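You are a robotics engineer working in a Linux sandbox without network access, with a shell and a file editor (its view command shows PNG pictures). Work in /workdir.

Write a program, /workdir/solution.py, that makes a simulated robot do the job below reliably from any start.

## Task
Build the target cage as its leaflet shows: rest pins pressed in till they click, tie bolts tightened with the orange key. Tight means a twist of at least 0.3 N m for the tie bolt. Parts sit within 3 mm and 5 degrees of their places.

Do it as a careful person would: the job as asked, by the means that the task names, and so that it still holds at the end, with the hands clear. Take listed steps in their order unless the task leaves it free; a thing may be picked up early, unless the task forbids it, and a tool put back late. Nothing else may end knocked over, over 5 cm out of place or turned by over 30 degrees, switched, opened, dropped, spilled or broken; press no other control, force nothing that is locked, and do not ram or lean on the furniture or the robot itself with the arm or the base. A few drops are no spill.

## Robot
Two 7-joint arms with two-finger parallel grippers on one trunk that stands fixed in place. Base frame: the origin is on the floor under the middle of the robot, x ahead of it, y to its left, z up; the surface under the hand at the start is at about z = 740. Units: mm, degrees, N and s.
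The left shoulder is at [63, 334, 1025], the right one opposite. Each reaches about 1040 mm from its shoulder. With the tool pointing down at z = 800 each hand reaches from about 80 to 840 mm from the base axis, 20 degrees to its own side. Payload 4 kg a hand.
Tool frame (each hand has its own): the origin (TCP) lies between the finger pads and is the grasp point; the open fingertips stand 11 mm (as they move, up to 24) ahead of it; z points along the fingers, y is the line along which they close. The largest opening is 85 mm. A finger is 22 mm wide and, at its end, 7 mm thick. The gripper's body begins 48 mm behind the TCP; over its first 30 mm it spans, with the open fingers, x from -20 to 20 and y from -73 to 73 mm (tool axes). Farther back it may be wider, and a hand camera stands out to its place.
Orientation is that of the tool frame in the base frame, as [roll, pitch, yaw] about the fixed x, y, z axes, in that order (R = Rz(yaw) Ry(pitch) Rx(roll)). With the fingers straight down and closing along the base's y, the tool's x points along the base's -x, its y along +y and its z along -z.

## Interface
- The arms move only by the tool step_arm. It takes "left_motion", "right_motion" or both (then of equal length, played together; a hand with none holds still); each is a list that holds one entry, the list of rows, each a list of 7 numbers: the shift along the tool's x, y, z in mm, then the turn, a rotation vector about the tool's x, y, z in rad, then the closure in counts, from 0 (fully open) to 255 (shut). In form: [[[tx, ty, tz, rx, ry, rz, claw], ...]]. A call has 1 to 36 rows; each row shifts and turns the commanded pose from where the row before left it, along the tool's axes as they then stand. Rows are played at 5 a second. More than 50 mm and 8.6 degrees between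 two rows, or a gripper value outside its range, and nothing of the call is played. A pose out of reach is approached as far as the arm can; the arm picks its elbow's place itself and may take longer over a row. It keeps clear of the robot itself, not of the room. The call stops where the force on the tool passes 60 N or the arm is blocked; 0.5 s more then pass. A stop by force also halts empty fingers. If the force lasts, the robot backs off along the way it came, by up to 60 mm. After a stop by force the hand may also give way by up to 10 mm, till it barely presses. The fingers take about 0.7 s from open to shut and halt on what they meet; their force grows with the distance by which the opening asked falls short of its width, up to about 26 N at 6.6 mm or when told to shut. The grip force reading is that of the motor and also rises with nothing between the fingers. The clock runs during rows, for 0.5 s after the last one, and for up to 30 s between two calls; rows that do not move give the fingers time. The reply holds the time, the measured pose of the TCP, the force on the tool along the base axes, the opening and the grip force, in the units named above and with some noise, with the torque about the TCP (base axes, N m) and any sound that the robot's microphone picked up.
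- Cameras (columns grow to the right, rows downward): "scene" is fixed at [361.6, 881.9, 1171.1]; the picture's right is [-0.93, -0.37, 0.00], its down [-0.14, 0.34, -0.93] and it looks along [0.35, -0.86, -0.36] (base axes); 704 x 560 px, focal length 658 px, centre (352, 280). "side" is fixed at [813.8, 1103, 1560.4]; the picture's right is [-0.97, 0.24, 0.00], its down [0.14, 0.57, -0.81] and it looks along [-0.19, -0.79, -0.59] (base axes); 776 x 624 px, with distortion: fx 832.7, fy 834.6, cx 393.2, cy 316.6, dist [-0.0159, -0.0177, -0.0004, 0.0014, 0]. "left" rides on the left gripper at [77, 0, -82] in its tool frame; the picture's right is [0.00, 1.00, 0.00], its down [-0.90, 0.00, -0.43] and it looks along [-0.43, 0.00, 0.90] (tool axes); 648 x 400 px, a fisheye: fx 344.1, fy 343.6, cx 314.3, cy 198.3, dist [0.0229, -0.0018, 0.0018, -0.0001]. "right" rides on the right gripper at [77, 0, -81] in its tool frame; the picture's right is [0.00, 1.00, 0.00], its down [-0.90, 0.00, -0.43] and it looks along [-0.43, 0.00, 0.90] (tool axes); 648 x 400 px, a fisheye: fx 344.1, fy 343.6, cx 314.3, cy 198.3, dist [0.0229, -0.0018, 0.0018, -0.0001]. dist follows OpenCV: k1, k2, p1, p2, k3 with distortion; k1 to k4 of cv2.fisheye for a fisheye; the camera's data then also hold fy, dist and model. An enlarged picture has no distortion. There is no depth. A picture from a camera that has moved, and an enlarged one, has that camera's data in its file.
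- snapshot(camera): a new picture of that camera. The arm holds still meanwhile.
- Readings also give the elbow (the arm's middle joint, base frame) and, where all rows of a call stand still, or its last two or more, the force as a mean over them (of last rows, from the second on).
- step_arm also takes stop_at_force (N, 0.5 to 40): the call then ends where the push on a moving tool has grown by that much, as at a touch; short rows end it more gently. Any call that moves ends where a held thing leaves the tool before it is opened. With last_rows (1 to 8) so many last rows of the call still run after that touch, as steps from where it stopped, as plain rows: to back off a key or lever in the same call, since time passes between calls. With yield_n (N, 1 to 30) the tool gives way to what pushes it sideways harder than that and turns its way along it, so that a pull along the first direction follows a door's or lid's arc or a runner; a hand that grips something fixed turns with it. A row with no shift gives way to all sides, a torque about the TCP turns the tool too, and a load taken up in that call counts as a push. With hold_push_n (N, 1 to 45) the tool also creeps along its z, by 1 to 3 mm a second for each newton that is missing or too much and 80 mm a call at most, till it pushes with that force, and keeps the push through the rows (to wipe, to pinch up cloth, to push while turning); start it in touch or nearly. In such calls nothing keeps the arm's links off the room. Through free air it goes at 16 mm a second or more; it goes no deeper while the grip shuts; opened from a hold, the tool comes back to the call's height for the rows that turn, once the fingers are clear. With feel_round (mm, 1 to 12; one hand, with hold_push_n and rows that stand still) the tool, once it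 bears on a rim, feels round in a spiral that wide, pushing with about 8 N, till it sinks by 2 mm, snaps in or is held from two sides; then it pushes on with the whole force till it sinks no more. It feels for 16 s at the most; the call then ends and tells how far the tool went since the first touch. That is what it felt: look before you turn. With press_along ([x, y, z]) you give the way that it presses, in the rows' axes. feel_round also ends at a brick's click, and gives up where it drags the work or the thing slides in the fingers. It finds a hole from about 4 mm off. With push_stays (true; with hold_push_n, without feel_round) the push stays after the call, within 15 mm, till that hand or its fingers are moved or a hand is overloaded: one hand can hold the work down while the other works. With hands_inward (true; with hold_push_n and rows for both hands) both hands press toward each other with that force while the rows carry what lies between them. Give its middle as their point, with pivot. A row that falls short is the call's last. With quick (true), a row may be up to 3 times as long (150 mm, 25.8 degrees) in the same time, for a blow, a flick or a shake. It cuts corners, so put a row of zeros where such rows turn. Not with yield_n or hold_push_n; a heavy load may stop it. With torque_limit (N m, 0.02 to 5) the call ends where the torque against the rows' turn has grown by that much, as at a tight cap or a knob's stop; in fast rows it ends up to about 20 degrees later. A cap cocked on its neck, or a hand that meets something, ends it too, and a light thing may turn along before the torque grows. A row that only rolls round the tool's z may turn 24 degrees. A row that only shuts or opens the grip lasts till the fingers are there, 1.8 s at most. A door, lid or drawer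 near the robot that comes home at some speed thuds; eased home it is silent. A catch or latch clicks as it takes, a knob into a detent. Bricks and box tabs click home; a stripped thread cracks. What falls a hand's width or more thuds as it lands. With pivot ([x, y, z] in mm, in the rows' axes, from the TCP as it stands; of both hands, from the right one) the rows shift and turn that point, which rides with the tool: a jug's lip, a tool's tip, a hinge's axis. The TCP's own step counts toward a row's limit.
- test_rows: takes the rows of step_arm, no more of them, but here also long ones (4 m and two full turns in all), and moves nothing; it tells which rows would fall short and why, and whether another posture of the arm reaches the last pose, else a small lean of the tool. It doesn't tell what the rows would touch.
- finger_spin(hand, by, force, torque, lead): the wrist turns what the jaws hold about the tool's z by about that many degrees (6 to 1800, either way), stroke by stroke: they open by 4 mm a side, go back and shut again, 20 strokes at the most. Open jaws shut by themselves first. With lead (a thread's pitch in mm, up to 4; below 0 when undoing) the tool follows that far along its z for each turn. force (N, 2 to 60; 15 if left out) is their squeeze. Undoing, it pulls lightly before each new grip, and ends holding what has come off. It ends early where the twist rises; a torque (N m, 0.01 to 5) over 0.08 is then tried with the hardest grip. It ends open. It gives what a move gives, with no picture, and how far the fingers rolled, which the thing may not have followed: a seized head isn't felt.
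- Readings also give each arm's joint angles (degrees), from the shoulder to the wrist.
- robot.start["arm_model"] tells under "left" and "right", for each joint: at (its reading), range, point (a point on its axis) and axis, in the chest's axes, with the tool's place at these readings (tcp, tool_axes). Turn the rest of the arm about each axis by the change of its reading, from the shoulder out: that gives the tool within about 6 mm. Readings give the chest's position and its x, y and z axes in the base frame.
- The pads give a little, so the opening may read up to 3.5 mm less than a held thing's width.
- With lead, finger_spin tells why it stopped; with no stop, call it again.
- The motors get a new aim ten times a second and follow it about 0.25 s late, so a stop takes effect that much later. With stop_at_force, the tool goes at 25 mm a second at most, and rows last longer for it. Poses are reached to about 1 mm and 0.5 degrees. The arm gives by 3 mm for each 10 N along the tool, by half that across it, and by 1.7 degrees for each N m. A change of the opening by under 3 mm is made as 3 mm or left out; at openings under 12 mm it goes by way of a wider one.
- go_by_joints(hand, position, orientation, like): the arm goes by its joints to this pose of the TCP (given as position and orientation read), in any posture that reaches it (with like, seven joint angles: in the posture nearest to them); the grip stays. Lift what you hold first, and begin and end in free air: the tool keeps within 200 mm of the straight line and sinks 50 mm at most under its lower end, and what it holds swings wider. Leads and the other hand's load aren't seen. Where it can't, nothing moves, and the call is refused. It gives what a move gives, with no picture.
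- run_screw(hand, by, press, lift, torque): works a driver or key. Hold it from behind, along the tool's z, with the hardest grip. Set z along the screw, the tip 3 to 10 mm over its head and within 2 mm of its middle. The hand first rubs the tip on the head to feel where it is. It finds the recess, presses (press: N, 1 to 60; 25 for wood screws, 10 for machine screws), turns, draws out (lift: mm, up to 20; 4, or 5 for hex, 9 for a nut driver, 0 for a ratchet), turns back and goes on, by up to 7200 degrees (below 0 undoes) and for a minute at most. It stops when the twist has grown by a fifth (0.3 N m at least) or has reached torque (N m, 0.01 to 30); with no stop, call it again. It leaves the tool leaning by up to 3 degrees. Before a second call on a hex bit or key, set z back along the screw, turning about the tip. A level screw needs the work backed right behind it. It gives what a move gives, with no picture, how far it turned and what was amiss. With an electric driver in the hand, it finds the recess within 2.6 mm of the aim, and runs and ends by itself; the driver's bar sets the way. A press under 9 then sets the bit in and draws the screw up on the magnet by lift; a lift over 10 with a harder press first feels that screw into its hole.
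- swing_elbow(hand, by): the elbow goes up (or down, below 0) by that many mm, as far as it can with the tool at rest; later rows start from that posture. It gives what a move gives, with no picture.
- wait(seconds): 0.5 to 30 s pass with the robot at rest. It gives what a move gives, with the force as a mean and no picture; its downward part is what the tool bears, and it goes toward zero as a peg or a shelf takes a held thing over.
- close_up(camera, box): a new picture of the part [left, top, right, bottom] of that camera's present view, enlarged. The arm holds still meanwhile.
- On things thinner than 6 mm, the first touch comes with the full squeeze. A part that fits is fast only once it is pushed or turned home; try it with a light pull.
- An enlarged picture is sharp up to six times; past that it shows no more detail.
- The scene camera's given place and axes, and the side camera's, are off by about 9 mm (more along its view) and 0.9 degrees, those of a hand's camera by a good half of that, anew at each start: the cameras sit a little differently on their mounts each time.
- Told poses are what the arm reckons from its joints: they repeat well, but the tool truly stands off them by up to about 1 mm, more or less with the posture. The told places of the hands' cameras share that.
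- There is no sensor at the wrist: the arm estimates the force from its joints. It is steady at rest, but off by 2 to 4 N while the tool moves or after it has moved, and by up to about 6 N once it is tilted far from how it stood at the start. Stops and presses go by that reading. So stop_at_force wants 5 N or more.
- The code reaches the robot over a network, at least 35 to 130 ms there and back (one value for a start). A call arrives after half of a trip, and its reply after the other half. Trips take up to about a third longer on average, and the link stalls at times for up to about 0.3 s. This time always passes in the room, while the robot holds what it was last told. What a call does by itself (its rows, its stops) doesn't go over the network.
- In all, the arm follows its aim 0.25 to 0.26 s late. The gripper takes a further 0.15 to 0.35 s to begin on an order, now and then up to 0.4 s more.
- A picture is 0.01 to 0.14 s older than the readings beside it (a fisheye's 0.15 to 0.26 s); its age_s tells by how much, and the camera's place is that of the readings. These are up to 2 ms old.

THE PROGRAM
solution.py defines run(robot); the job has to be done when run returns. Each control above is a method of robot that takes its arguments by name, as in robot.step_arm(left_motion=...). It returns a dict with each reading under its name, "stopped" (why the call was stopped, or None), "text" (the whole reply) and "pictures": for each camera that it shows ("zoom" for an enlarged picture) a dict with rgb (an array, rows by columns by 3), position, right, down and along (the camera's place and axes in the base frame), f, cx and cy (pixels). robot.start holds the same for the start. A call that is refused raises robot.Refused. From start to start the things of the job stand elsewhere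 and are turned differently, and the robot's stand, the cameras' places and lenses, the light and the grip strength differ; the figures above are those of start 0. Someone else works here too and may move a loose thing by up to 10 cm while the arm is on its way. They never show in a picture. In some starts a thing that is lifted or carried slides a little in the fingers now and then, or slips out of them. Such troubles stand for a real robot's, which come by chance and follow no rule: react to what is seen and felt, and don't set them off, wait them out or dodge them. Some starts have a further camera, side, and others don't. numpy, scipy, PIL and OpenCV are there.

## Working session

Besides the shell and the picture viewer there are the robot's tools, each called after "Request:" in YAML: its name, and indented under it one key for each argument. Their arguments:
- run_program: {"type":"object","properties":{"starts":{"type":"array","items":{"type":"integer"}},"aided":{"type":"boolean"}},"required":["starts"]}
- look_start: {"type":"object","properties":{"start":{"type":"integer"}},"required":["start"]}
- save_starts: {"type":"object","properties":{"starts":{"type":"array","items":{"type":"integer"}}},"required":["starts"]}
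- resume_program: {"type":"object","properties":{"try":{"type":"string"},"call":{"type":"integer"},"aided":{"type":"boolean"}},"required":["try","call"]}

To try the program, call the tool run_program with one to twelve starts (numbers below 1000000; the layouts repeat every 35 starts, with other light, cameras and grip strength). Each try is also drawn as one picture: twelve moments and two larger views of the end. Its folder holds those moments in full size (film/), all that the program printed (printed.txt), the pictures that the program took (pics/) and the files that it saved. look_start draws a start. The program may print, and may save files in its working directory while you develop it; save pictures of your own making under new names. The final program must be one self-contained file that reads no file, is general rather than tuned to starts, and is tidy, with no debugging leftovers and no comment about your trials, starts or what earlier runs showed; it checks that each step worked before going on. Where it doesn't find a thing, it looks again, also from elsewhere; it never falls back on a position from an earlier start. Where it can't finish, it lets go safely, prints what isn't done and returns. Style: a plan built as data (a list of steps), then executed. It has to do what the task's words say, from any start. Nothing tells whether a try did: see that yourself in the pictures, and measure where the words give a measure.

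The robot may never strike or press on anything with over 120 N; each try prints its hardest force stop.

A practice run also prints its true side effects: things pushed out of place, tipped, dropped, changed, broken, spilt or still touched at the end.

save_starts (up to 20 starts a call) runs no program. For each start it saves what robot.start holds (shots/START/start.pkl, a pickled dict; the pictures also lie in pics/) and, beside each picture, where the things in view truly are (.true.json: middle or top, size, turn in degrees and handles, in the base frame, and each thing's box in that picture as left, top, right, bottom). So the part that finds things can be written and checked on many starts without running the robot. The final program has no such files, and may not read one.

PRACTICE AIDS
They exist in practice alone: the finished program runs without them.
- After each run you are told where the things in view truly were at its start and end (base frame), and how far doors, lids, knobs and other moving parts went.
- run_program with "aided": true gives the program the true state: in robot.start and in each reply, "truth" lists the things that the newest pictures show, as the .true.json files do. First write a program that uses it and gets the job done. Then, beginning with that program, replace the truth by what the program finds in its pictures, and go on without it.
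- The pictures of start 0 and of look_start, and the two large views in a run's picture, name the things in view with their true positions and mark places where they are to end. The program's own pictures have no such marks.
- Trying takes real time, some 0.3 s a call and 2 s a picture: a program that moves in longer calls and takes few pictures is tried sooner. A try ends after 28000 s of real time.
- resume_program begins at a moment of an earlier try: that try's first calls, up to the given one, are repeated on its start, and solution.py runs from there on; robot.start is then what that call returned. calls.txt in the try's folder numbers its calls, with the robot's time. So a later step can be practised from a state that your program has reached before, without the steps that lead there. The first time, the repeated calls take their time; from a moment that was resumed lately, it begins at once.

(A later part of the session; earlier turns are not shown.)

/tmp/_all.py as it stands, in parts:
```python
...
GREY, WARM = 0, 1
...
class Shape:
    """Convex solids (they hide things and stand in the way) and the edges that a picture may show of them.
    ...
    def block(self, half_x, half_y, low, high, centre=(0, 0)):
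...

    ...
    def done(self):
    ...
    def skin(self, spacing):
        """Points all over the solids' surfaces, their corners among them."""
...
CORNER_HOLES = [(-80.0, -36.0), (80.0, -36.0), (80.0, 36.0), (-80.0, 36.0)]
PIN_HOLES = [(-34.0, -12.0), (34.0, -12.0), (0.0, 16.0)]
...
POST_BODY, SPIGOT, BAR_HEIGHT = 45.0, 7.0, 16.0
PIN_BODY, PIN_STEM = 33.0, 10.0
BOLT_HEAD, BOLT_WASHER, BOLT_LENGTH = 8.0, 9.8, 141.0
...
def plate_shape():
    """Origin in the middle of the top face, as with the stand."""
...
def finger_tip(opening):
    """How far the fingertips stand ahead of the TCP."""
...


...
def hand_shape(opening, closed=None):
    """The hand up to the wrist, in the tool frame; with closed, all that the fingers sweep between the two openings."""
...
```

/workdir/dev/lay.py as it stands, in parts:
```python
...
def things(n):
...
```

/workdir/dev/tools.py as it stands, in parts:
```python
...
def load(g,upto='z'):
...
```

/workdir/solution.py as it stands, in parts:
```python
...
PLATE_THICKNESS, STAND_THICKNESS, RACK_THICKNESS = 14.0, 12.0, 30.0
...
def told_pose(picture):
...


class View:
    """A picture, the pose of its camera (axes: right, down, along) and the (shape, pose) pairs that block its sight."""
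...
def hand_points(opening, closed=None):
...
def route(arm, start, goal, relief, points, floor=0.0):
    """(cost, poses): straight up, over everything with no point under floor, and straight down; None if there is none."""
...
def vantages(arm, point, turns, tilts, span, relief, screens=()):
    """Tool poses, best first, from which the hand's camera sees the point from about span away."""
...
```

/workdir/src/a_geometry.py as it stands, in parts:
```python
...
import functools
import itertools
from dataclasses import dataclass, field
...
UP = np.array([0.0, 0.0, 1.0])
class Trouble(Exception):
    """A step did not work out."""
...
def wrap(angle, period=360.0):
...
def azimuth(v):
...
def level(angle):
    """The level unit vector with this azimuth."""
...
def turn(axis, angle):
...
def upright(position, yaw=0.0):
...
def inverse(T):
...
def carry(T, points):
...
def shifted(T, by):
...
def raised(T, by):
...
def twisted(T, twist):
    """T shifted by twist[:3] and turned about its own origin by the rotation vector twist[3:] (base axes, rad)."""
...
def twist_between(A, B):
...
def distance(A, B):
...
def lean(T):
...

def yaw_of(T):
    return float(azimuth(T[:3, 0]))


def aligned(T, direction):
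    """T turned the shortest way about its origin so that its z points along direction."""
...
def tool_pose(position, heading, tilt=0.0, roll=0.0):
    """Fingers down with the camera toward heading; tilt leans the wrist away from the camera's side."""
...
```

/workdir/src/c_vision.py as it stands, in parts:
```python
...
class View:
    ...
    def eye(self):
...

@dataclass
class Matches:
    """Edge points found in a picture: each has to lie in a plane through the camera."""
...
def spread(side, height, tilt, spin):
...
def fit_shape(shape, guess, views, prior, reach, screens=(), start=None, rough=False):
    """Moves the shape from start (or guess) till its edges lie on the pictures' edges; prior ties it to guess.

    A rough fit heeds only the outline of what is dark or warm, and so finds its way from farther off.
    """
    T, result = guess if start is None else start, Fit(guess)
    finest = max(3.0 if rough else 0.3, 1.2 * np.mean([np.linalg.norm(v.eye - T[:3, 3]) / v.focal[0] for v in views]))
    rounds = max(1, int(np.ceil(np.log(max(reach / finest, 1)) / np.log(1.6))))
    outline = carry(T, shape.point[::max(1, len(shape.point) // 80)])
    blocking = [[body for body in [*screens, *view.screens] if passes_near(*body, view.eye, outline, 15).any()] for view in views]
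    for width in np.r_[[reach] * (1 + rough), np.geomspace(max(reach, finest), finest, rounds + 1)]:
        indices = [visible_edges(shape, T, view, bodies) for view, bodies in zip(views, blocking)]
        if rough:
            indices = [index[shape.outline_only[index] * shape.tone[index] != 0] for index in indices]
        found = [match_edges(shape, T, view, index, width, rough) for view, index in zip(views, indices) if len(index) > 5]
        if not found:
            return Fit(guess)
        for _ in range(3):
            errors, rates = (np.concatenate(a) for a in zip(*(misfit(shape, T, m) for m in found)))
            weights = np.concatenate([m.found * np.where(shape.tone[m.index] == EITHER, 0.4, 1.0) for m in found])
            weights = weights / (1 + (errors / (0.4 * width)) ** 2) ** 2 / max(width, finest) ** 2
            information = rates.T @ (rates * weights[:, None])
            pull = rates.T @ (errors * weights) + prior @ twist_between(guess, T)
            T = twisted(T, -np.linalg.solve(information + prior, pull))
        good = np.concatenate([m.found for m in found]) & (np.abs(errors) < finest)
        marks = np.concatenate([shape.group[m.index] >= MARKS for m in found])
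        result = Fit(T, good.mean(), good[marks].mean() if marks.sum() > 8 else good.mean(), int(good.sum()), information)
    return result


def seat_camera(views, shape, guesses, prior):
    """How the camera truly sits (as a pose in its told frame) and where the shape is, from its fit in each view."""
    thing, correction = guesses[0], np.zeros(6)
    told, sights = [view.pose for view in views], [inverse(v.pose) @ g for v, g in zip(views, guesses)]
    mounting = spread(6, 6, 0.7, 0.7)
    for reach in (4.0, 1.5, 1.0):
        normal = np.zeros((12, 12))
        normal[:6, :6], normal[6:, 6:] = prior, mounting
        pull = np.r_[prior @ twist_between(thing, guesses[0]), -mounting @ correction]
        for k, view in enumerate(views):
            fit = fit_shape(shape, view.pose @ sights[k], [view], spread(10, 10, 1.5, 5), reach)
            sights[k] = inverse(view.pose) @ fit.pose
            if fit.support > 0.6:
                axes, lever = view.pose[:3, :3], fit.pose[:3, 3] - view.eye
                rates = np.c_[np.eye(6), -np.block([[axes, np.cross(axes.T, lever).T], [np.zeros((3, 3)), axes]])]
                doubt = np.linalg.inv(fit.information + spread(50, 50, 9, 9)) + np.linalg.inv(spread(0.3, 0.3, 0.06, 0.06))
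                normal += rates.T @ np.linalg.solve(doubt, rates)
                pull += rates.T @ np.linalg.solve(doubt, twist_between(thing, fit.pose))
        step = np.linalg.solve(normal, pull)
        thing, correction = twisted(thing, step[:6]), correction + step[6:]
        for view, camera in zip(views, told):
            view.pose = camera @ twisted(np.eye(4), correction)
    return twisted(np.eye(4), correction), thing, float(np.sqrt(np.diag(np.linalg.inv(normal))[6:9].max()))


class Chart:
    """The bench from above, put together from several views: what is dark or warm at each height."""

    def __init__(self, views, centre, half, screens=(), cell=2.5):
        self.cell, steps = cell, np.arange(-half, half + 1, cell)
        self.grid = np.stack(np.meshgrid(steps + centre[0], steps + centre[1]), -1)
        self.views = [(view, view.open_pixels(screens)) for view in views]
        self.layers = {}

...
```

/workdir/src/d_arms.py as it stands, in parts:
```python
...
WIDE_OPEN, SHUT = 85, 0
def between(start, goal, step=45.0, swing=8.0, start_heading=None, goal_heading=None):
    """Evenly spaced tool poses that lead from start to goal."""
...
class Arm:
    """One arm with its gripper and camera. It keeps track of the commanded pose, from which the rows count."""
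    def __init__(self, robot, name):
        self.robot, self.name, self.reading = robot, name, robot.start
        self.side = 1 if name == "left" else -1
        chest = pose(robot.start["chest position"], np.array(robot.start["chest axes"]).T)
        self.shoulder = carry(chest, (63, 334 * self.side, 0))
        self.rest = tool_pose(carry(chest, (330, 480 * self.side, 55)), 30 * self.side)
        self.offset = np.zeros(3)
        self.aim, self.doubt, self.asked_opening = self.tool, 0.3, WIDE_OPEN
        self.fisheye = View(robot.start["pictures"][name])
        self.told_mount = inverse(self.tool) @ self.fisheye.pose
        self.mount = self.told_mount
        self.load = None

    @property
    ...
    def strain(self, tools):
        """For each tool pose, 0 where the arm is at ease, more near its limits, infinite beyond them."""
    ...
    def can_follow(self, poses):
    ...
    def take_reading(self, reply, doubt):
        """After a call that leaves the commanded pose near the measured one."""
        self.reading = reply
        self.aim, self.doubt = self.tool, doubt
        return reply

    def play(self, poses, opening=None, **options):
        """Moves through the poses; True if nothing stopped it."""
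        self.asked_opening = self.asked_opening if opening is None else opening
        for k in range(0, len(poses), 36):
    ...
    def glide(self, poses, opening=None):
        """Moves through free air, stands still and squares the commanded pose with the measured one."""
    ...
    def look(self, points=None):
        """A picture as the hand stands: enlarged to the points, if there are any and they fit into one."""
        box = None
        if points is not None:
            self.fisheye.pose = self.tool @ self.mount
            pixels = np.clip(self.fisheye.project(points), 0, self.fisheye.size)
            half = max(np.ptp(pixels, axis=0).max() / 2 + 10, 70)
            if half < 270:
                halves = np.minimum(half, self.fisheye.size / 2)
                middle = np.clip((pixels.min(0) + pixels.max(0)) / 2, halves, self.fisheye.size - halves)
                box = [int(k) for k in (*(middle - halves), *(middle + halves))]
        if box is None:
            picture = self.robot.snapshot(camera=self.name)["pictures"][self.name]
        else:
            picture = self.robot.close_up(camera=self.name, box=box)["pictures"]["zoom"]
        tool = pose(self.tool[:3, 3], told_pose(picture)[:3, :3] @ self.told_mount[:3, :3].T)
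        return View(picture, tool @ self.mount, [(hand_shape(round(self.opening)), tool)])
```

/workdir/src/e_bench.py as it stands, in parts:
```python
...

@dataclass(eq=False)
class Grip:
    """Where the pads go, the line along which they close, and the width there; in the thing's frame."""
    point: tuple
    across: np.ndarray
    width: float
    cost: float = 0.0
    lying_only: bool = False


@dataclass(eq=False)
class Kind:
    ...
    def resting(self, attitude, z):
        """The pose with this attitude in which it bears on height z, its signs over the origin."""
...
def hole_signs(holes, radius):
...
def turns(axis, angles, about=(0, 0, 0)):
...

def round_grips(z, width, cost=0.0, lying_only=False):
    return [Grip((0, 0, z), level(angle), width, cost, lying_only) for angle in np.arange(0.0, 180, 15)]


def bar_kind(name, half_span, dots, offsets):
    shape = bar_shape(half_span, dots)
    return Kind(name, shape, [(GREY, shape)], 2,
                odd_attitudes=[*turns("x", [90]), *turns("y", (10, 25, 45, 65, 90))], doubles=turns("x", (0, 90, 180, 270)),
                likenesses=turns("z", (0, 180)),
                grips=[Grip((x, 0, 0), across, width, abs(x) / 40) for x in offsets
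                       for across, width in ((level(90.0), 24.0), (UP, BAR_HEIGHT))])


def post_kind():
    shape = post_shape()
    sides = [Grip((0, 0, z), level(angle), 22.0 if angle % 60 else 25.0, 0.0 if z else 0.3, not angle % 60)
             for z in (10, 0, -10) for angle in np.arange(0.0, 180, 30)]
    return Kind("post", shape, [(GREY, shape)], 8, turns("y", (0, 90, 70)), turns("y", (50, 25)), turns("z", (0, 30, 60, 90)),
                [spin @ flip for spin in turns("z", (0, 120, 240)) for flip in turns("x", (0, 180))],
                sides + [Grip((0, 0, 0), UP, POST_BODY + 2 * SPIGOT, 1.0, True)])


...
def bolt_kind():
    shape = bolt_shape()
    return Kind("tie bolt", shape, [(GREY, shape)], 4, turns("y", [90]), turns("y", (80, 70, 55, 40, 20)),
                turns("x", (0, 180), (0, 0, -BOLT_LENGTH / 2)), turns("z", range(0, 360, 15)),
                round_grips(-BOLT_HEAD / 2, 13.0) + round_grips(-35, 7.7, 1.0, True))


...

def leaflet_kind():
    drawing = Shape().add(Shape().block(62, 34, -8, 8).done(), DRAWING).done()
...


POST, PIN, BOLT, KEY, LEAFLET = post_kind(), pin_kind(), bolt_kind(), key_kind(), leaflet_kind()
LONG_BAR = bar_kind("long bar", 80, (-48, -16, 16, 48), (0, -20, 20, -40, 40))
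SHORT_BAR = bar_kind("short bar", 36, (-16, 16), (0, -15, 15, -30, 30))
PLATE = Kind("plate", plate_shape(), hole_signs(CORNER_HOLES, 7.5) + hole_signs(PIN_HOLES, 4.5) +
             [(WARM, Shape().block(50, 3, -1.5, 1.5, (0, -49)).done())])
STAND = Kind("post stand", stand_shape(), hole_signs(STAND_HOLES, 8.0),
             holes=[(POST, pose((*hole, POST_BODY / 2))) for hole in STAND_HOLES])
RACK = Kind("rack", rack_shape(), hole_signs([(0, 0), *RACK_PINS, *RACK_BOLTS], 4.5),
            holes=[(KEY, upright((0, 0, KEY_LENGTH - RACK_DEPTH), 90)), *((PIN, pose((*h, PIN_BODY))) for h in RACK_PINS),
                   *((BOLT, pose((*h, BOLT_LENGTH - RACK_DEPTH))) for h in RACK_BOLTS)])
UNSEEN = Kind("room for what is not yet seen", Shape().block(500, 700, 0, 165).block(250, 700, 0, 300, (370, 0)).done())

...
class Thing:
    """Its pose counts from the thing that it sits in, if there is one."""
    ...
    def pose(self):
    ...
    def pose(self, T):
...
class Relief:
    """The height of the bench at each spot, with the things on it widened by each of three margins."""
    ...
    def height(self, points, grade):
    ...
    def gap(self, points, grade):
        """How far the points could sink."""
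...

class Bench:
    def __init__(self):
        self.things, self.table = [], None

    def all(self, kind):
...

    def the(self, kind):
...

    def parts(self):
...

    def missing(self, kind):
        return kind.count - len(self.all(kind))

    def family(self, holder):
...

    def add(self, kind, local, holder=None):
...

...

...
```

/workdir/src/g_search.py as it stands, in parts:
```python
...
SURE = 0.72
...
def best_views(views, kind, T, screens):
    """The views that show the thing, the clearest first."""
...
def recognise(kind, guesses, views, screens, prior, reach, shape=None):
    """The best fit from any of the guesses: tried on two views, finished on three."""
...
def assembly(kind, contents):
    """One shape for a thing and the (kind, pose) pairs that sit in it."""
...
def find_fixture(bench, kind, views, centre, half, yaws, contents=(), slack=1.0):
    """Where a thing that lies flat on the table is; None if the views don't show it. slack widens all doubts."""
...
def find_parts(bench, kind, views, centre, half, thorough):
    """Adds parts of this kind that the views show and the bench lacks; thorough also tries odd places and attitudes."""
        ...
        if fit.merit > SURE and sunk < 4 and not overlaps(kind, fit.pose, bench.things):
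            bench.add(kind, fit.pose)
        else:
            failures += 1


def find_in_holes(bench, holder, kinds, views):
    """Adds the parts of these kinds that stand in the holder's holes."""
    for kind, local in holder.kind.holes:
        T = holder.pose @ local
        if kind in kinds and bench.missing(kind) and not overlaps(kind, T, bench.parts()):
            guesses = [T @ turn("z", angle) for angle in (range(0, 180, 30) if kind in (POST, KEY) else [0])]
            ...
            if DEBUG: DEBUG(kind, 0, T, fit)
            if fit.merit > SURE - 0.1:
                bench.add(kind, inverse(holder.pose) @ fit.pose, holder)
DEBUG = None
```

```bash
cd /workdir && python - <<'E'
s=open('src/c_vision.py').read()
s=s.replace('''            weights = weights / (1 + (errors / (0.4 * width)) ** 2) ** 2 / max(width, finest) ** 2
''','''            weights = weights / (1 + (errors / (0.4 * width)) ** 2) ** 2 / max(width, finest) ** 2
            weights *= min(1.0, INDEPENDENT_POINTS * len(found) / len(weights))
''').replace('''@dataclass
class Matches:''','''INDEPENDENT_POINTS = 40


@dataclass
class Matches:''')
i=s.index('def seat_camera'); j=s.index('class Chart')
s=s[:i]+'''def seat_camera(sightings, shape, prior):
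    """How a camera truly sits, as a pose in its told frame, and where the shape is.

    sightings holds for each view the camera's told pose, the view, and the shape's pose as it appears from the camera.
    """
    first = sightings[-1][0] @ sightings[-1][2]
    fits = [fit_shape(shape, view.pose @ seen, [view], spread(10, 10, 2, 5), 2.0) for _, view, seen in sightings]
    thing, correction, mounting = first, np.zeros(6), spread(6, 6, 0.7, 0.7)
    for _ in range(3):
        normal = np.zeros((12, 12))
        normal[:6, :6], normal[6:, 6:] = prior, mounting
        pull = np.r_[prior @ twist_between(thing, aligned(first, UP)), -mounting @ correction]
        for (told, view, _), fit in zip(sightings, fits):
            camera = told @ twisted(np.eye(4), correction)
            seen = camera @ inverse(view.pose) @ fit.pose
            axes, lever = camera[:3, :3], seen[:3, 3] - camera[:3, 3]
            rates = np.c_[np.eye(6), -np.block([[axes, np.cross(axes.T, lever).T], [np.zeros((3, 3)), axes]])]
            doubt = np.linalg.inv(fit.information + spread(50, 50, 9, 9)) + np.linalg.inv(spread(0.3, 0.3, 0.06, 0.06))
            normal += rates.T @ np.linalg.solve(doubt, rates)
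            pull += rates.T @ np.linalg.solve(doubt, twist_between(thing, seen))
        step = np.linalg.solve(normal, pull)
        thing, correction = twisted(thing, step[:6]), correction + step[6:]
    return twisted(np.eye(4), correction), thing


'''+s[j:]
open('src/c_vision.py','w').write(s)

s=open('src/d_arms.py').read()
s=s.replace('''        self.load = None
''','''        self.load, self.held = None, None
''')
s=s.replace('''        self.reading = reply
        self.aim, self.doubt = self.tool, doubt
        return reply
''','''        self.reading = reply
        self.aim, self.doubt = self.tool, doubt
        return reply

    def shift_frame(self, by):
        self.offset, self.aim = self.offset + by, shifted(self.aim, by)
''')
open('src/d_arms.py','w').write(s)

s=open('src/e_bench.py').read()
s=s.replace('''    cost: float = 0.0
    lying_only: bool = False
''','''    cost: float = 0.0
    leans: tuple = (0, 90)      # how far from plumb the thing's z may be
    headroom: float = None      # how far under the point the fingers may go, if the thing itself sets the limit
''')
s=s.replace('''def round_grips(z, width, cost=0.0, lying_only=False):
    return [Grip((0, 0, z), level(angle), width, cost, lying_only) for angle in np.arange(0.0, 180, 15)]''','''def round_grips(z, width, **more):
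    return [Grip((0, 0, z), level(angle), width, **more) for angle in np.arange(0.0, 180, 15)]''')
s=s.replace("0.0 if z else 0.3, not angle % 60)","0.0 if z else 0.3,\n                  (0 if angle % 60 else 45, 90))")
s=s.replace("POST_BODY + 2 * SPIGOT, 1.0, True)","POST_BODY + 2 * SPIGOT, 1.0, (80, 90))")
s=s.replace("round_grips(-BOLT_HEAD / 2, 13.0) + round_grips(-35, 7.7, 1.0, True))","round_grips(-2, 13.0, leans=(0, 15), headroom=5.3) + round_grips(-35, 7.7, cost=1.0, leans=(8, 90)))")
s=s.replace("Grip((x, 0, 0), across, width, abs(x) / 40)","Grip((x, 0, 1), across, width, abs(x) / 40)")
s=s.replace('''PLATE = Kind("plate", plate_shape(), hole_signs(CORNER_HOLES, 7.5) + hole_signs(PIN_HOLES, 4.5) +
             [(WARM, Shape().block(50, 3, -1.5, 1.5, (0, -49)).done())])''','''
STOREY = POST_BODY + BAR_HEIGHT
BOLT_TRAVEL = 3.7
PIN_SEATS = [pose((*hole, PIN_BODY)) for hole in PIN_HOLES]
LOWER_POST_SEATS, UPPER_POST_SEATS = ([pose((*hole, z + POST_BODY / 2)) for hole in CORNER_HOLES] for z in (0, STOREY))
LONG_BAR_SEATS = [pose((0, y, STOREY - BAR_HEIGHT / 2)) for y in (-36, 36)]
SHORT_BAR_SEATS = [upright((x, 0, 2 * STOREY - BAR_HEIGHT / 2), 90) for x in (-80, 80)]
BOLT_SEATS = [pose((*hole, 2 * STOREY + BOLT_WASHER + BOLT_TRAVEL)) for hole in CORNER_HOLES]
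CAGE = [(PIN, PIN_SEATS), (POST, LOWER_POST_SEATS), (LONG_BAR, LONG_BAR_SEATS), (POST, UPPER_POST_SEATS),
        (SHORT_BAR, SHORT_BAR_SEATS), (BOLT, BOLT_SEATS)]

PLATE = Kind("plate", plate_shape(), hole_signs(CORNER_HOLES, 7.5) + hole_signs(PIN_HOLES, 4.5) +
             [(WARM, Shape().block(50, 3, -1.5, 1.5, (0, -49)).done())],
             holes=[(kind, seat) for kind, seats in CAGE for seat in seats])''')
s=s.replace('''UNSEEN = Kind(''','''PARTS = (KEY, PIN, BOLT, LONG_BAR, SHORT_BAR, POST)
UNSEEN = Kind(''')
s=s.replace('''    def missing(self, kind):''','''    def loose(self):
        return [thing for thing in self.parts() if thing.holder is not self.the(PLATE)]

    def contents(self, holder, without=()):
        return [(thing.kind, thing.local) for thing in self.things if thing.holder is holder and thing not in without]

    def occupant(self, holder, local):
        return next((thing for thing in self.things if thing.holder is holder and distance(thing.local, local) < 6), None)

    def missing(self, kind):''')
s=s.replace("self.things, self.table = [], None","self.things, self.table = [], TABLE_GUESS").replace("class Bench:","TABLE_GUESS = 740.0\n\n\nclass Bench:")
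open('src/e_bench.py','w').write(s)
E
cat > src/h_moves.py <<'E'


# ---------------------------------------------------------------- choosing how to take and put a part

TILTS = np.arange(-35.0, 66, 5)
ROOM_COSTS = (np.inf, 1.5, 0.3, 0.0)
TAKE_PLAY, RELEASE_PLAY = 12, 9


def off_plumb(T):
    return min(lean(T), 180 - lean(T))


@dataclass
class Hold:
    """A way to take a part: the grip, which way round the hand is, and its tilt."""
    grip: Grip
    way: float
    tilt: float

    def tool(self, kind, T):
        """The tool's pose for a part at T: the pads as deep as its floor allows. None if that is too little."""
        point = carry(T, self.grip.point)
        headroom = self.grip.headroom or point[2] - carry(T, kind.shape.hull)[:, 2].min() - 2.0
        cos, sin = np.cos(np.radians(self.tilt)), np.sin(np.radians(self.tilt))
        side = 11 - (11 - np.clip(1.5 * headroom / (cos + abs(sin)), 5, 11)) * min(1.0, abs(self.tilt) / 15)
        depth = min(11.0, (headroom - side * abs(sin)) / cos)
        pads = pose((np.sign(sin) * (side - 11), 0, finger_tip(self.grip.width) - depth))
        heading = azimuth(T[:3, :3] @ self.grip.across) + self.way
        return tool_pose(point, heading, self.tilt) @ inverse(pads) if depth > 2.2 else None

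    def held(self, T, tool):
        """The part's pose in the tool frame, once the pads have squared it."""
        local = inverse(tool) @ T
        across, point = local[:3, :3] @ self.grip.across, carry(local, self.grip.point)
        squaring = twisted(np.eye(4), np.r_[0, 0, 0, np.cross(across, (0, np.sign(across[1]), 0))])
        return pose(point) @ squaring @ inverse(pose(point)) @ local


@dataclass
class Move:
    cost: float
    arm: Arm
    thing: Thing
    hold: Hold
    take: np.ndarray
    holder: Thing       # where it goes: as with a Thing
    local: np.ndarray
    put: np.ndarray


def ways_to_take(kind, T):
    """(hold, tool pose, pose in the hand) for a part at T."""
    for grip in kind.grips:
        slack = 0.14 if len(kind.likenesses) > 12 else 0.28
        if abs(T[2, :3] @ grip.across) < slack and grip.leans[0] <= off_plumb(T) <= grip.leans[1]:
            for way, tilt in itertools.product((90, -90), TILTS):
                hold = Hold(grip, way, tilt)
                tool = hold.tool(kind, T)
                if tool is not None:
                    held = hold.held(T, tool)
                    x, _, z = carry(held, kind.shape.skin(7.0)).T
                    if np.all(z > np.maximum(-72, -22 - 0.8 * np.maximum(np.abs(x) - 25, 0))):
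                        yield hold, tool, held


def room_cost(relief, tool, width, play):
    hand = hand_shape(round(width + play), round(width))
    if relief.gap(carry(tool, hand.hull), 0) < 0.8:
        return np.inf
    return ROOM_COSTS[relief.room(carry(tool, hand.skin(7.0)))]


def posture_costs(arm, tools, lift):
    """Strain and awkwardness of tool poses from which the hand has to rise by lift."""
    tilt = np.degrees(np.arcsin(np.clip(tools[..., 2, 0], -1, 1)))
    fit = (np.abs(tools[..., 2, 1]) < 0.3) & (tools[..., 2, 2] < -0.3) & (tilt > -40)
    lifted = tools.copy()
    lifted[..., 2, 3] += lift
    costs = np.full(fit.shape, np.inf)
    costs[fit] = np.maximum(arm.strain(tools[fit]), arm.strain(lifted[fit])) + ((tilt[fit] - 12) / 55) ** 2
    return costs + 0.25 * (np.abs(tilt - 39) < 12)


def entry_depth(relief, kind, T):
    """How far above T a part first meets what it sits in or on."""
    return max(0.0, -float(relief.gap(carry(T, kind.shape.skin(3.0)), 0)))


def moves(bench, arms, thing, places, without=(), more=()):
    """Ways, the best first, for the (arm, cost) pairs to bring the thing to one of the (holder, local pose) places."""
    kind, ways = thing.kind, list(ways_to_take(thing.kind, thing.pose))
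    others = Relief(bench.table, [other for other in bench.loose() if other is not thing and other not in without])
    goals = [local if holder is None else holder.pose @ local for holder, local in places]
    free = [k for k, goal in enumerate(goals) if others.gap(carry(raised(goal, 3), kind.shape.skin(7.0)), 0) > 0]
    if not ways or not free:
        return
    relief = bench.relief([thing, *without], more)
    takes, helds = (np.array([way[k] for way in ways]) for k in (1, 2))
    puts = np.array([goals[k] for k in free])[:, None] @ np.linalg.inv(helds)
    lifts = [entry_depth(relief, kind, T) + 45 for T in (thing.pose, goals[free[0]])]
    awkward = np.array([way[0].grip.cost for way in ways]) + 0.02 * (carry(np.eye(4), takes[:, :3, 3])[:, 2] - takes[:, 2, 3].max()) ** 2 * 0
    bounds = np.array([cost + awkward + posture_costs(arm, takes, lifts[0]) + posture_costs(arm, puts, lifts[1])
                       for arm, cost in arms])
    known, queue = {}, []

    def room(tool, width, play):
        key = tool.round(1).tobytes(), width, play
        if key not in known:
            known[key] = room_cost(relief, tool, width, play)
        return known[key]

    for flat in np.argsort(bounds, axis=None)[:np.isfinite(bounds).sum()]:
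        a, g, w = np.unravel_index(flat, bounds.shape)
        while queue and queue[0][0] <= bounds[a, g, w]:
            yield heapq.heappop(queue)[2]
        hold = ways[w][0]
        cost = bounds[a, g, w] + room(takes[w], hold.grip.width, TAKE_PLAY)
        if np.isfinite(cost):
            cost += room(puts[g, w], hold.grip.width, RELEASE_PLAY)
        if np.isfinite(cost):
            heapq.heappush(queue, (cost, flat, Move(cost, arms[a][0], thing, hold, takes[w], *places[free[g]], puts[g, w])))
    yield from (entry[2] for entry in sorted(queue))


def can_take(arms, thing, relief, most):
    """Whether some arm can take the thing, with a room cost of at most this."""
    ways = list(ways_to_take(thing.kind, thing.pose))
    if not ways:
        return False
    takes = np.array([way[1] for way in ways])
    costs = np.min([posture_costs(arm, takes, 45) for arm, _ in arms], 0)
    return any(room_cost(relief, takes[k], ways[k][0].grip.width, TAKE_PLAY) <= most
               for k in np.argsort(costs)[:np.isfinite(costs).sum()])


def places_at(holder, kind, local, spins=None):
    return [(holder, local @ likeness) for likeness in spins or kind.likenesses]


def free_holes(bench, kind):
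    """Places in the rack or the stand where a part of this kind can wait."""
    spins = [spin @ flip for spin in turns("z", range(0, 360, 30)) for flip in turns("x", (0, 180))] if kind is POST else None
    return [place for holder in bench.all(RACK) + bench.all(STAND) for other, local in holder.kind.holes
            if other is kind and bench.occupant(holder, local) is None for place in places_at(holder, kind, local, spins)]


def free_spots(bench, thing, count=30):
    """Places on the table or the stand, between the fixtures and away from the plate, where the thing can lie for a while."""
    kind, plate = thing.kind, bench.the(PLATE)
    fixtures = [carry(other.pose, other.kind.shape.hull)[:, :2] for other in bench.things if other.kind is not LEAFLET]
    border = ConvexHull(np.vstack([*fixtures, *bench.known_ground])).equations
    relief = bench.relief([thing])
    flat = min(kind.attitudes + turns("y", [90]), key=lambda T: abs(off_plumb(T) - off_plumb(thing.pose)))
    rest = kind.resting(np.eye(4) if kind in (LONG_BAR, SHORT_BAR) else flat, 0)
    outline = carry(rest, kind.shape.skin(7.0)) * (1, 1, 0)
    grid = plate.pose[:2, 3] + np.mgrid[-400:401:20, -400:401:20].reshape(2, -1).T
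    grid = grid[(grid @ border[:, :2].T + border[:, 2]).max(1) < -15]
    options = []
    for yaw in range(0, 180, 15):
        points = carry(turn("z", yaw), outline[:: max(1, len(outline) // 60)]) + np.c_[grid, np.zeros(len(grid))][:, None]
        floor = relief.height(points, 0).min(1)
        to_plate = np.maximum(np.abs(carry(inverse(plate.pose), points)[..., :2]) - (100, 55), 0)
        to_plate = np.linalg.norm(to_plate, axis=-1).min(1)
        on_table = (points[..., :2] @ border[:, :2].T + border[:, 2]).max((1, 2)) < 0
        clear = sum(relief.height(points + 14 * level(angle), 2).max(1) < floor + 1 for angle in range(0, 360, 45))
        usable = on_table & (relief.height(points, 2).max(1) < floor + 1) & (floor < bench.table + 13) & (to_plate > 50)
        costs = (8 - clear) / 3 - np.minimum(to_plate, 110) / 40 + np.linalg.norm(grid - thing.pose[:2, 3], axis=1) / 400
        options += [(costs[k], upright((*grid[k], floor[k]), yaw)) for k in np.flatnonzero(usable)]
    chosen = []
    for _, T in sorted(options, key=lambda option: option[0]):
        if len(chosen) < count and all(distance(T, S) > 45 or abs(wrap(yaw_of(T) - yaw_of(S), 180)) > 20 for S in chosen):
            chosen.append(T)
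    spins = kind.likenesses if len(kind.likenesses) > 12 else kind.doubles if kind is POST else [np.eye(4)]
    spins = [*turns("z", range(0, 360, 60))] if kind is POST else spins
    return [(None, T @ half @ rest @ spin) for T in chosen for half in turns("z", (0, 180)) for spin in spins]
E
sed -i 's/^import itertools$/import heapq\nimport itertools/' src/a_geometry.py
python - <<'E'
s=open('/workdir/src/h_moves.py').read()
s=s.replace(" + 0.02 * (carry(np.eye(4), takes[:, :3, 3])[:, 2] - takes[:, 2, 3].max()) ** 2 * 0","")
s=s.replace('''    spins = kind.likenesses if len(kind.likenesses) > 12 else kind.doubles if kind is POST else [np.eye(4)]
    spins = [*turns("z", range(0, 360, 60))] if kind is POST else spins
    return [(None, T @ half @ rest @ spin) for T in chosen for half in turns("z", (0, 180)) for spin in spins]
''','''    return [(None, T @ half @ rest) for T in chosen for half in turns("z", (0, 180))]
''')
s=s.replace('''    flat = min(kind.attitudes + turns("y", [90]), key=lambda T: abs(off_plumb(T) - off_plumb(thing.pose)))
    rest = kind.resting(np.eye(4) if kind in (LONG_BAR, SHORT_BAR) else flat, 0)
''','''    rests = [attitude @ likeness for attitude in kind.rests for likeness in kind.likenesses]
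    rest = kind.resting(max(rests, key=lambda T: T[2, :3] @ thing.pose[2, :3]), 0)
''')
open('/workdir/src/h_moves.py','w').write(s)
s=open('/workdir/src/e_bench.py').read()
print(s[s.index('@dataclass(eq=False)\nclass Kind'):s.index('def leaflet_kind')])
E
```

```text
@dataclass(eq=False)
class Kind:
    name: str
    shape: Shape
    signs: list = ()            # (channel, shape): what stands out in a picture
    count: int = 1
    attitudes: list = (np.eye(4),)      # how it usually rests
    odd_attitudes: list = ()    # how it may come to rest after a fall
    doubles: list = (np.eye(4),)        # poses in its own frame that have the same signs
    likenesses: list = (np.eye(4),)     # poses in its own frame that leave it as it is
    grips: list = ()
    holes: list = ()            # (kind, pose) of what it can hold

    def resting(self, attitude, z):
        """The pose with this attitude in which it bears on height z, its signs over the origin."""
        middle = carry(attitude, np.vstack([sign.hull for _, sign in self.signs])).mean(0)
        return shifted(attitude, (-middle[0], -middle[1], z - carry(attitude, self.shape.hull)[:, 2].min()))


def discs(centres, radius):
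    shape = Shape()
    for centre in centres:
        shape.loft([(centre[2] - 1.5, circle(radius, 12)), (centre[2] + 1.5, circle(radius, 12))], centre=centre[:2])
    return shape.done()


def hole_signs(holes, radius):
    return [(GREY, discs([(x, y, 0) for x, y in holes], radius))]


def turns(axis, angles, about=(0, 0, 0)):
    return [pose(about) @ turn(axis, angle) @ inverse(pose(about)) for angle in angles]


def round_grips(z, width, **more):
    return [Grip((0, 0, z), level(angle), width, **more) for angle in np.arange(0.0, 180, 15)]


def bar_kind(name, half_span, dots, offsets):
    shape = bar_shape(half_span, dots)
    return Kind(name, shape, [(GREY, shape)], 2,
                odd_attitudes=[*turns("x", [90]), *turns("y", (10, 25, 45, 65, 90))], doubles=turns("x", (0, 90, 180, 270)),
                likenesses=turns("z", (0, 180)),
                grips=[Grip((x, 0, 1), across, width, abs(x) / 40) for x in offsets
                       for across, width in ((level(90.0), 24.0), (UP, BAR_HEIGHT))])


def post_kind():
    shape = post_shape()
    sides = [Grip((0, 0, z), level(angle), 22.0 if angle % 60 else 25.0, 0.0 if z else 0.3,
                  (0 if angle % 60 else 45, 90))
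             for z in (10, 0, -10) for angle in np.arange(0.0, 180, 30)]
    return Kind("post", shape, [(GREY, shape)], 8, turns("y", (0, 90, 70)), turns("y", (50, 25)), turns("z", (0, 30, 60, 90)),
                [spin @ flip for spin in turns("z", (0, 120, 240)) for flip in turns("x", (0, 180))],
                sides + [Grip((0, 0, 0), UP, POST_BODY + 2 * SPIGOT, 1.0, (80, 90))])


def pin_kind():
    cap = Shape().lathe([(-11, 7.25), (0, 7.25)]).done()
    return Kind("rest pin", pin_shape(), [(WARM, cap)], 3, turns("y", [90]), turns("y", (60, 120, 0)),
                turns("x", range(0, 360, 30), (0, 0, -5.5)), turns("z", range(0, 360, 15)), round_grips(-10, 14.5))


def bolt_kind():
    shape = bolt_shape()
    return Kind("tie bolt", shape, [(GREY, shape)], 4, turns("y", [90]), turns("y", (80, 70, 55, 40, 20)),
                turns("x", (0, 180), (0, 0, -BOLT_LENGTH / 2)), turns("z", range(0, 360, 15)),
                round_grips(-2, 13.0, leans=(0, 15), headroom=5.3) + round_grips(-35, 7.7, cost=1.0, leans=(8, 90)))


def key_kind():
    handle = Shape().block(29, 7.8, -10, 10).done()
    return Kind("key", key_shape(), [(WARM, handle)], 1, turns("x", [90]), [*turns("x", (60, 120)), *turns("y", (45, 90))],
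                turns("x", range(0, 360, 30)), turns("z", (0, 180)), [Grip((0, 0, 2), level(90.0), 15.7)])
```

```bash
cd /workdir && python - <<'E'
s=open('src/e_bench.py').read()
s=s.replace('turns("y", (0, 90, 70)), turns("y", (50, 25))','turns("x", (0, 90, 70)), turns("x", (50, 25))')
s=s.replace("self.things, self.table = [], TABLE_GUESS","self.things, self.table = [], TABLE_GUESS\n        self.ground = []        # outlines that are known to lie on the table")
open('src/e_bench.py','w').write(s)
s=open('src/h_moves.py').read()
s=s.replace('''    fixtures = [carry(other.pose, other.kind.shape.hull)[:, :2] for other in bench.things if other.kind is not LEAFLET]
    border = ConvexHull(np.vstack([*fixtures, *bench.known_ground])).equations
''','''    border = ConvexHull(np.vstack(bench.ground)[:, :2]).equations
''').replace("for attitude in kind.rests for likeness in kind.likenesses]","for attitude in kind.attitudes if round(lean(attitude)) % 90 == 0\n             for likeness in kind.likenesses]")
open('src/h_moves.py','w').write(s)
s=open('src/g_search.py').read()
s=s.replace("DEBUG = None\n",'''

def standing(T):
    """T made plumb, if it nearly is."""
    return aligned(T, UP * np.sign(T[2, 2])) if off_plumb(T) < 5 else T


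def check_fixture(bench, thing, views):
    """Follows a fixture that was moved; False if the views should show it and don't."""
    kind, contents = thing.kind, bench.contents(thing)
    screens = bench.screens(without=bench.family(thing))
    if len(best_views(views, kind, thing.pose, screens)) < 2:
        return True
    fit = recognise(kind, [thing.pose], views, screens, spread(3, 1, 0.2, 2), 4.0, assembly(kind, contents))
    found = upright((*fit.pose[:2, 3], thing.pose[2, 3]), yaw_of(fit.pose))
    if fit.merit < 0.6:
        found = find_fixture(bench, kind, views, thing.pose[:2, 3], 280, yaw_of(thing.pose) + np.arange(-45, 46, 3), contents)
    if found is not None:
        thing.pose = found
    return found is not None


def review(bench, views, outward, thorough):
    """Brings the bench up to date with the views: follows what was moved, forgets what is gone, adds what is missing."""
    centre = bench.the(PLATE).pose[:2, 3]
    for kind, heading in ((PLATE, 0), (RACK, 0), (LEAFLET, -90), (STAND, 0)):
        if bench.the(kind):
            check_fixture(bench, bench.the(kind), views)
            continue
        yaws = outward + heading + (np.arange(-180, 180, 3) if thorough else np.arange(-42, 43, 3))
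        T = find_fixture(bench, kind, views, centre, 480, yaws, kind.holes if kind is RACK else ())
        if T is not None:
            bench.add(kind, T)
    for thing in bench.parts():
        screens = bench.screens([thing])
        if len(best_views(views, thing.kind, thing.pose, screens)) > 1:
            fit = recognise(thing.kind, [thing.pose], views, screens, spread(2, 1.5, 2, 8), 3.0)
            if fit.merit < SURE - 0.15 or distance(fit.pose, thing.pose) > 5:
                bench.things.remove(thing)
    for holder in bench.all(RACK) + bench.all(STAND) + bench.all(PLATE):
        find_in_holes(bench, holder, views)
    for kind, care in itertools.product(PARTS, (False, True)[:1 + thorough]):
        if bench.missing(kind):
            find_parts(bench, kind, views, centre, 480, care)
DEBUG = None
''')
s=s.replace('''def find_in_holes(bench, holder, kinds, views):
    """Adds the parts of these kinds that stand in the holder's holes."""''','''def find_in_holes(bench, holder, views):
    """Adds the missing parts that sit in the holder."""''').replace("if kind in kinds and bench.missing(kind) and not","if bench.missing(kind) and not")
s=s.replace('''            if fit.merit > SURE - 0.1:
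                bench.add(kind, inverse(holder.pose) @ fit.pose, holder)''','''            if fit.merit > SURE - 0.05 and distance(fit.pose, T) < 8 and abs(fit.pose[2, 3] - T[2, 3]) < 4.5:
                bench.add(kind, inverse(holder.pose) @ fit.pose, holder)''')
s=s.replace("            bench.add(kind, fit.pose)\n","            bench.add(kind, standing(fit.pose))\n")
open('src/g_search.py','w').write(s)
s=open('src/h_moves.py').read()
s=s.replace('''def off_plumb(T):
    return min(lean(T), 180 - lean(T))


''','')
open('src/h_moves.py','w').write(s)
s=open('src/a_geometry.py').read()
s=s.replace('''def yaw_of(T):''','''def off_plumb(T):
    return min(lean(T), 180 - lean(T))


def yaw_of(T):''')
open('src/a_geometry.py','w').write(s)
E
cat > src/i_looking.py <<'E'


# ---------------------------------------------------------------- moving about and looking

# Spots to look at, from the plate's middle (outward, left), with the hand's turn from outward and its tilt.
SURVEY = [(-170, -130, 0, 25), (-20, -190, -45, 25), (30, -20, 0, 50), (-20, -20, 70, 45), (-130, 30, 55, 20),
          (-190, 190, 0, 25), (-10, 130, -70, 45), (110, 230, 0, 45), (-10, 260, 45, 25), (-100, 90, -50, 15)]
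WIDER_SURVEY = [(160, 300, 25, 55), (-120, 300, -60, 35), (60, 140, 30, 35), (-250, 60, 0, 10), (-200, -220, 50, 35),
                (60, -250, 10, 50), (90, 20, -45, 40), (-60, 420, 0, 35), (170, 420, -20, 50), (-80, -330, -20, 30)]
CLOSE_SIGHTS = [((-85, -65, -45, -25), (20, 30, 10)), ((0, 15, -15), (50, 40)), ((85, 65, 45, 25), (20, 30, 10))]


class Lookout:
    """Moves the arms through free air and keeps the bench up to date with what their cameras show."""

    def __init__(self, robot):
        self.robot, self.bench = robot, Bench()
        self.arms = [Arm(robot, "right"), Arm(robot, "left")]
        self.usable, self.active, self.outward = self.arms, None, 0.0

    def relief(self, without=()):
        """With room for the things that are still to be found."""
        lacking = any(self.bench.missing(kind) for kind in (RACK, LEAFLET, *PARTS))
        unseen = Thing(UNSEEN, self.bench_frame())
        return self.bench.relief(without, [unseen] * lacking)

    def bench_frame(self):
        return upright((*self.bench.the(PLATE).pose[:2, 3], self.bench.table), self.outward)

    def way_to(self, arm, goal, opening, start=None):
        points = hand_points(max(opening, arm.opening), min(opening, arm.opening))
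        if arm.load:
            points = np.vstack([points, carry(arm.held, arm.load.kind.shape.skin(7.0))])
        way = route(arm, arm.aim if start is None else start, goal, self.relief([arm.load]), points)
        return way and way[1]

    def travel(self, arm, goal, opening=None):
        """Goes there over all things, with the other arm out of the way; False if the arm can't."""
        if self.active is not arm:
            self.park(next(other for other in self.arms if other is not arm))
            self.active = arm
        way = self.way_to(arm, goal, arm.opening if opening is None else opening)
        if not way or not arm.can_follow(way):
            return False
        if not arm.glide(way, opening):
            raise Trouble(f"the {arm.name} arm did not get through: {arm.reading['stopped'] or 'it fell short'}")
        return True

    def park(self, arm):
        if distance(arm.aim, arm.rest) > 5:
            way = self.way_to(arm, arm.rest, arm.opening)
            if not (way and arm.can_follow(way) and arm.glide(way)):
                self.unwind(arm)

    def unwind(self, arm):
        """Back to the resting pose by the joints, from high up."""
        arm.glide(between(arm.aim, raised(arm.aim, max(5.0, self.bench.table + 330 - arm.aim[2, 3]))))
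        arm.swing_to(arm.rest)

    def watch(self, arms, point, turns, tilts, span, points=None, screens=()):
        """(arm, view) of the point by the first of the arms that gets to see it; None if none does."""
        for arm in arms:
            for goal in itertools.islice(vantages(arm, point, turns, tilts, span, self.relief(), screens), 5):
                if self.travel(arm, goal, WIDE_OPEN):
                    return arm, arm.look(points)
        return None

    def watch_spots(self, spots):
        """(arm, view) for each spot that can be seen; the arm that is out goes first."""
        points = [carry(self.bench_frame(), (x, y, 20)) for x, y, _, _ in spots]
        orders = [sorted(self.usable, key=lambda arm: np.linalg.norm(point - arm.shoulder) + arm.side * (60 - y))
                  for point, (_, y, _, _) in zip(points, spots)]
        seen = []
        for arms, point, (_, _, by, tilt) in sorted(zip(orders, points, spots), key=lambda job: job[0][0] is not self.active):
            seen.append(self.watch(arms, point, (by, 0.7 * by, 0.4 * by), (tilt, tilt + 10, tilt + 20), 320))
        return [sight for sight in seen if sight]

    def find_plate(self):
        """Roughly, from the pictures at the start, else from where the arms can look."""
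        def views():
            pictures = self.robot.start["pictures"]
            yield from (View(pictures[name]) for name in ("right", "left", "side", "scene") if name in pictures)
            for arm, heading in itertools.product(self.arms, (0, -40, 40)):
                arm.glide(between(arm.aim, tool_pose(arm.shoulder + level(heading) * 430 + UP * 90, heading, 20)))
                yield arm.look()

        for view in views():
            T = find_fixture(self.bench, PLATE, [view], (600, 0), 700, range(0, 360, 5), slack=5)
            if T is not None:
                self.bench.add(PLATE, T)
                self.outward = float(azimuth(T[:3, 3]))
                self.usable = [arm for arm in self.arms if np.linalg.norm((T[:3, 3] - arm.shoulder)[:2]) < 900]
                return
        raise Trouble("the base plate is not to be seen")

    def sight_plate(self, arm, view):
        """Notes where the view shows the plate, for the seating of the arm's camera."""
        plate = self.bench.the(PLATE)
        T = find_fixture(self.bench, PLATE, [view], plate.pose[:2, 3], 240, yaw_of(plate.pose) + np.arange(-24, 25, 4), slack=4)
        if T is not None:
            fit = fit_shape(PLATE.shape, T, [view], spread(6, 10, 1, 3), 6.0, self.bench.screens([plate]))
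            if fit.merit > 0.8 and fit.count > 200:
                arm.sightings.append((view.tool @ arm.told_mount, view, inverse(view.pose) @ fit.pose))

    def seat_cameras(self, sights):
        """Works out how the cameras sit from all their views of the plate, and makes the arms agree on its place."""
        plate, agreed = self.bench.the(PLATE), None
        for arm in self.usable:
            latest = [told @ seen for told, _, seen in arm.sightings]
            arm.sightings = [s for s, T in zip(arm.sightings, latest) if distance(T, latest[-1]) < 30]
            if len(arm.sightings) > 1:
                correction, T = seat_camera(arm.sightings, PLATE.shape, spread(30, 30, 0.3, 10))
                arm.mount = arm.told_mount @ correction
                agreed = T if agreed is None or distance(agreed, T) > 8 else agreed
                arm.shift_frame(agreed[:3, 3] - T[:3, 3] - arm.offset)
                if DEBUG: DEBUG("seat", arm, correction, T)
        if agreed is not None:
            plate.pose = upright(agreed[:3, 3], yaw_of(agreed))
            self.bench.table = agreed[2, 3] - PLATE_THICKNESS
        for arm, view in sights:
            arm.place_view(view)

    def survey(self):
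        """Finds all things, and how the cameras sit on the hands."""
        self.find_plate()
        sights = self.watch_spots(SURVEY)
        for arm, view in sights:
            self.sight_plate(arm, view)
        self.seat_cameras(sights)
        self.search([view for _, view in sights], [WIDER_SURVEY[k:k + 3] for k in range(0, len(WIDER_SURVEY), 3)])
        plate = self.bench.the(PLATE)
        for arm in sorted(self.usable, key=lambda arm: arm is not self.active):
            for turns, tilts in CLOSE_SIGHTS:
                sight = self.watch([arm], plate.pose[:3, 3], turns, tilts, 185, carry(plate.pose, PLATE.shape.hull))
                if sight:
                    self.sight_plate(*sight)
        self.seat_cameras([])
        self.usable = [arm for arm in self.usable if len(arm.sightings) > 2]
        if not self.usable:
            raise Trouble("no camera gets a good view of the plate")
        self.bench.ground = [carry(thing.pose, thing.kind.shape.hull) for thing in self.bench.things
                             if thing.kind in (PLATE, RACK, STAND, LONG_BAR, SHORT_BAR)]

    def lacking(self):
        return [kind.name for kind in (RACK, LEAFLET, *PARTS) if self.bench.missing(kind)]

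    def search(self, views, rounds):
        """Goes over the views, and then over more and more spots, till nothing is missing."""
        review(self.bench, views, self.outward, False)
        for spots in [[], *rounds]:
            if self.lacking():
                views = views + [view for _, view in self.watch_spots(spots)]
                review(self.bench, views, self.outward, True)
        if self.lacking():
            raise Trouble("not to be found: " + ", ".join(self.lacking()))

    def look_again(self, point):
        """After a surprise: looks round the point, and farther if anything is missing then."""
        arms = sorted(self.usable, key=lambda arm: arm is not self.active)
        point = np.array([*point[:2], self.bench.table + 25])
        sights = [self.watch(arms, point, (by, 0.6 * by, 0.3 * by), (tilt, tilt + 12, tilt + 24), 280)
                  for by, tilt in ((-65, 35), (0, 45), (0, 10), (65, 35))]
        rounds = [SURVEY[:5], SURVEY[5:], WIDER_SURVEY[:5], WIDER_SURVEY[5:]]
        self.search([view for _, view in filter(None, sights)], rounds)
E
python - <<'E'
s=open('/workdir/src/d_arms.py').read()
s=s.replace('''        self.load, self.held = None, None
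''','''        self.sightings = []
        self.load, self.held = None, None       # the thing in the hand, and its pose in the tool frame
''')
i=s.index("        tool = pose(self.tool[:3, 3], told_pose(picture)")
s=s[:i]+'''        view = View(picture)
        view.tool, view.opening = view.pose @ inverse(self.told_mount), self.opening
        return self.place_view(view)

    def place_view(self, view):
        """Puts a view of this arm where the camera is now known to sit."""
        tool = shifted(view.tool, self.offset)
        view.pose, view.screens = tool @ self.mount, [(hand_shape(round(view.opening)), tool)]
        return view

    def swing_to(self, goal):
        """By the joints, in any posture."""
        orientation = Rotation.from_matrix(goal[:3, :3]).as_euler("xyz", degrees=True)
        try:
            self.take_reading(self.robot.go_by_joints(hand=self.name, position=list(goal[:3, 3] - self.offset),
                                                      orientation=list(orientation)), 1.0)
        except self.robot.Refused as refusal:
            raise Trouble(f"the {self.name} arm finds no way: {refusal}") from refusal
'''
open('/workdir/src/d_arms.py','w').write(s)
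E
cat > dev/hook.py <<'E'

import pickle as _pk, time as _tm
_T0=_tm.time()
def _f(a,n=1): return np.round(np.asarray(a,float),n).tolist()
def say(*a): print(f'[{_tm.time()-_T0:4.0f}|{_tm.process_time():4.0f}]',*a,flush=True)
def _dbg(k,*a):
    if k=='seat':
        arm,c,T=a; say('seat',arm.name,len(arm.sightings),_f(c[:3,3]),_f(np.degrees(twist_between(np.eye(4),c)[3:]),2),'plate',_f(T[:3,3]),_f(yaw_of(T)),_f(lean(T),2),'off',_f(arm.offset))
DEBUG=_dbg
_VIEWS=[]
_look=Arm.look
def look(self,points=None):
    v=_look(self,points); _VIEWS.append((self.name,v.tool,v.opening,points is not None)); v.n=len(_VIEWS)-1; return v
Arm.look=look
_review=review
def review(bench,views,outward,thorough):
    _review(bench,views,outward,thorough); say('review',len(views),thorough,{k.name:bench.missing(k) for k in (RACK,LEAFLET,STAND,*PARTS) if bench.missing(k)})
def dump(b,name):
    T=b.bench.things
    _pk.dump(dict(table=b.bench.table,outward=b.outward,things=[(t.kind.name,t.local,T.index(t.holder) if t.holder else None) for t in T],views=_VIEWS,arms={a.name:dict(mount=a.mount,offset=a.offset,told=a.told_mount) for a in b.arms},usable=[a.name for a in b.usable]),open(name,'wb'))
E
cat > dev/e8.py <<'E'
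def run(robot):
    b=Lookout(robot)
    try: b.survey()
    except Trouble as t: say('TROUBLE',t)
    dump(b,'bench.pkl'); say('end',b.active.reading['t'],len(_VIEWS))
E
cat src/*.py dev/hook.py dev/e8.py > solution.py && python -c "
import runpy; runpy.run_path('solution.py')"
```

```text
(no output)
```

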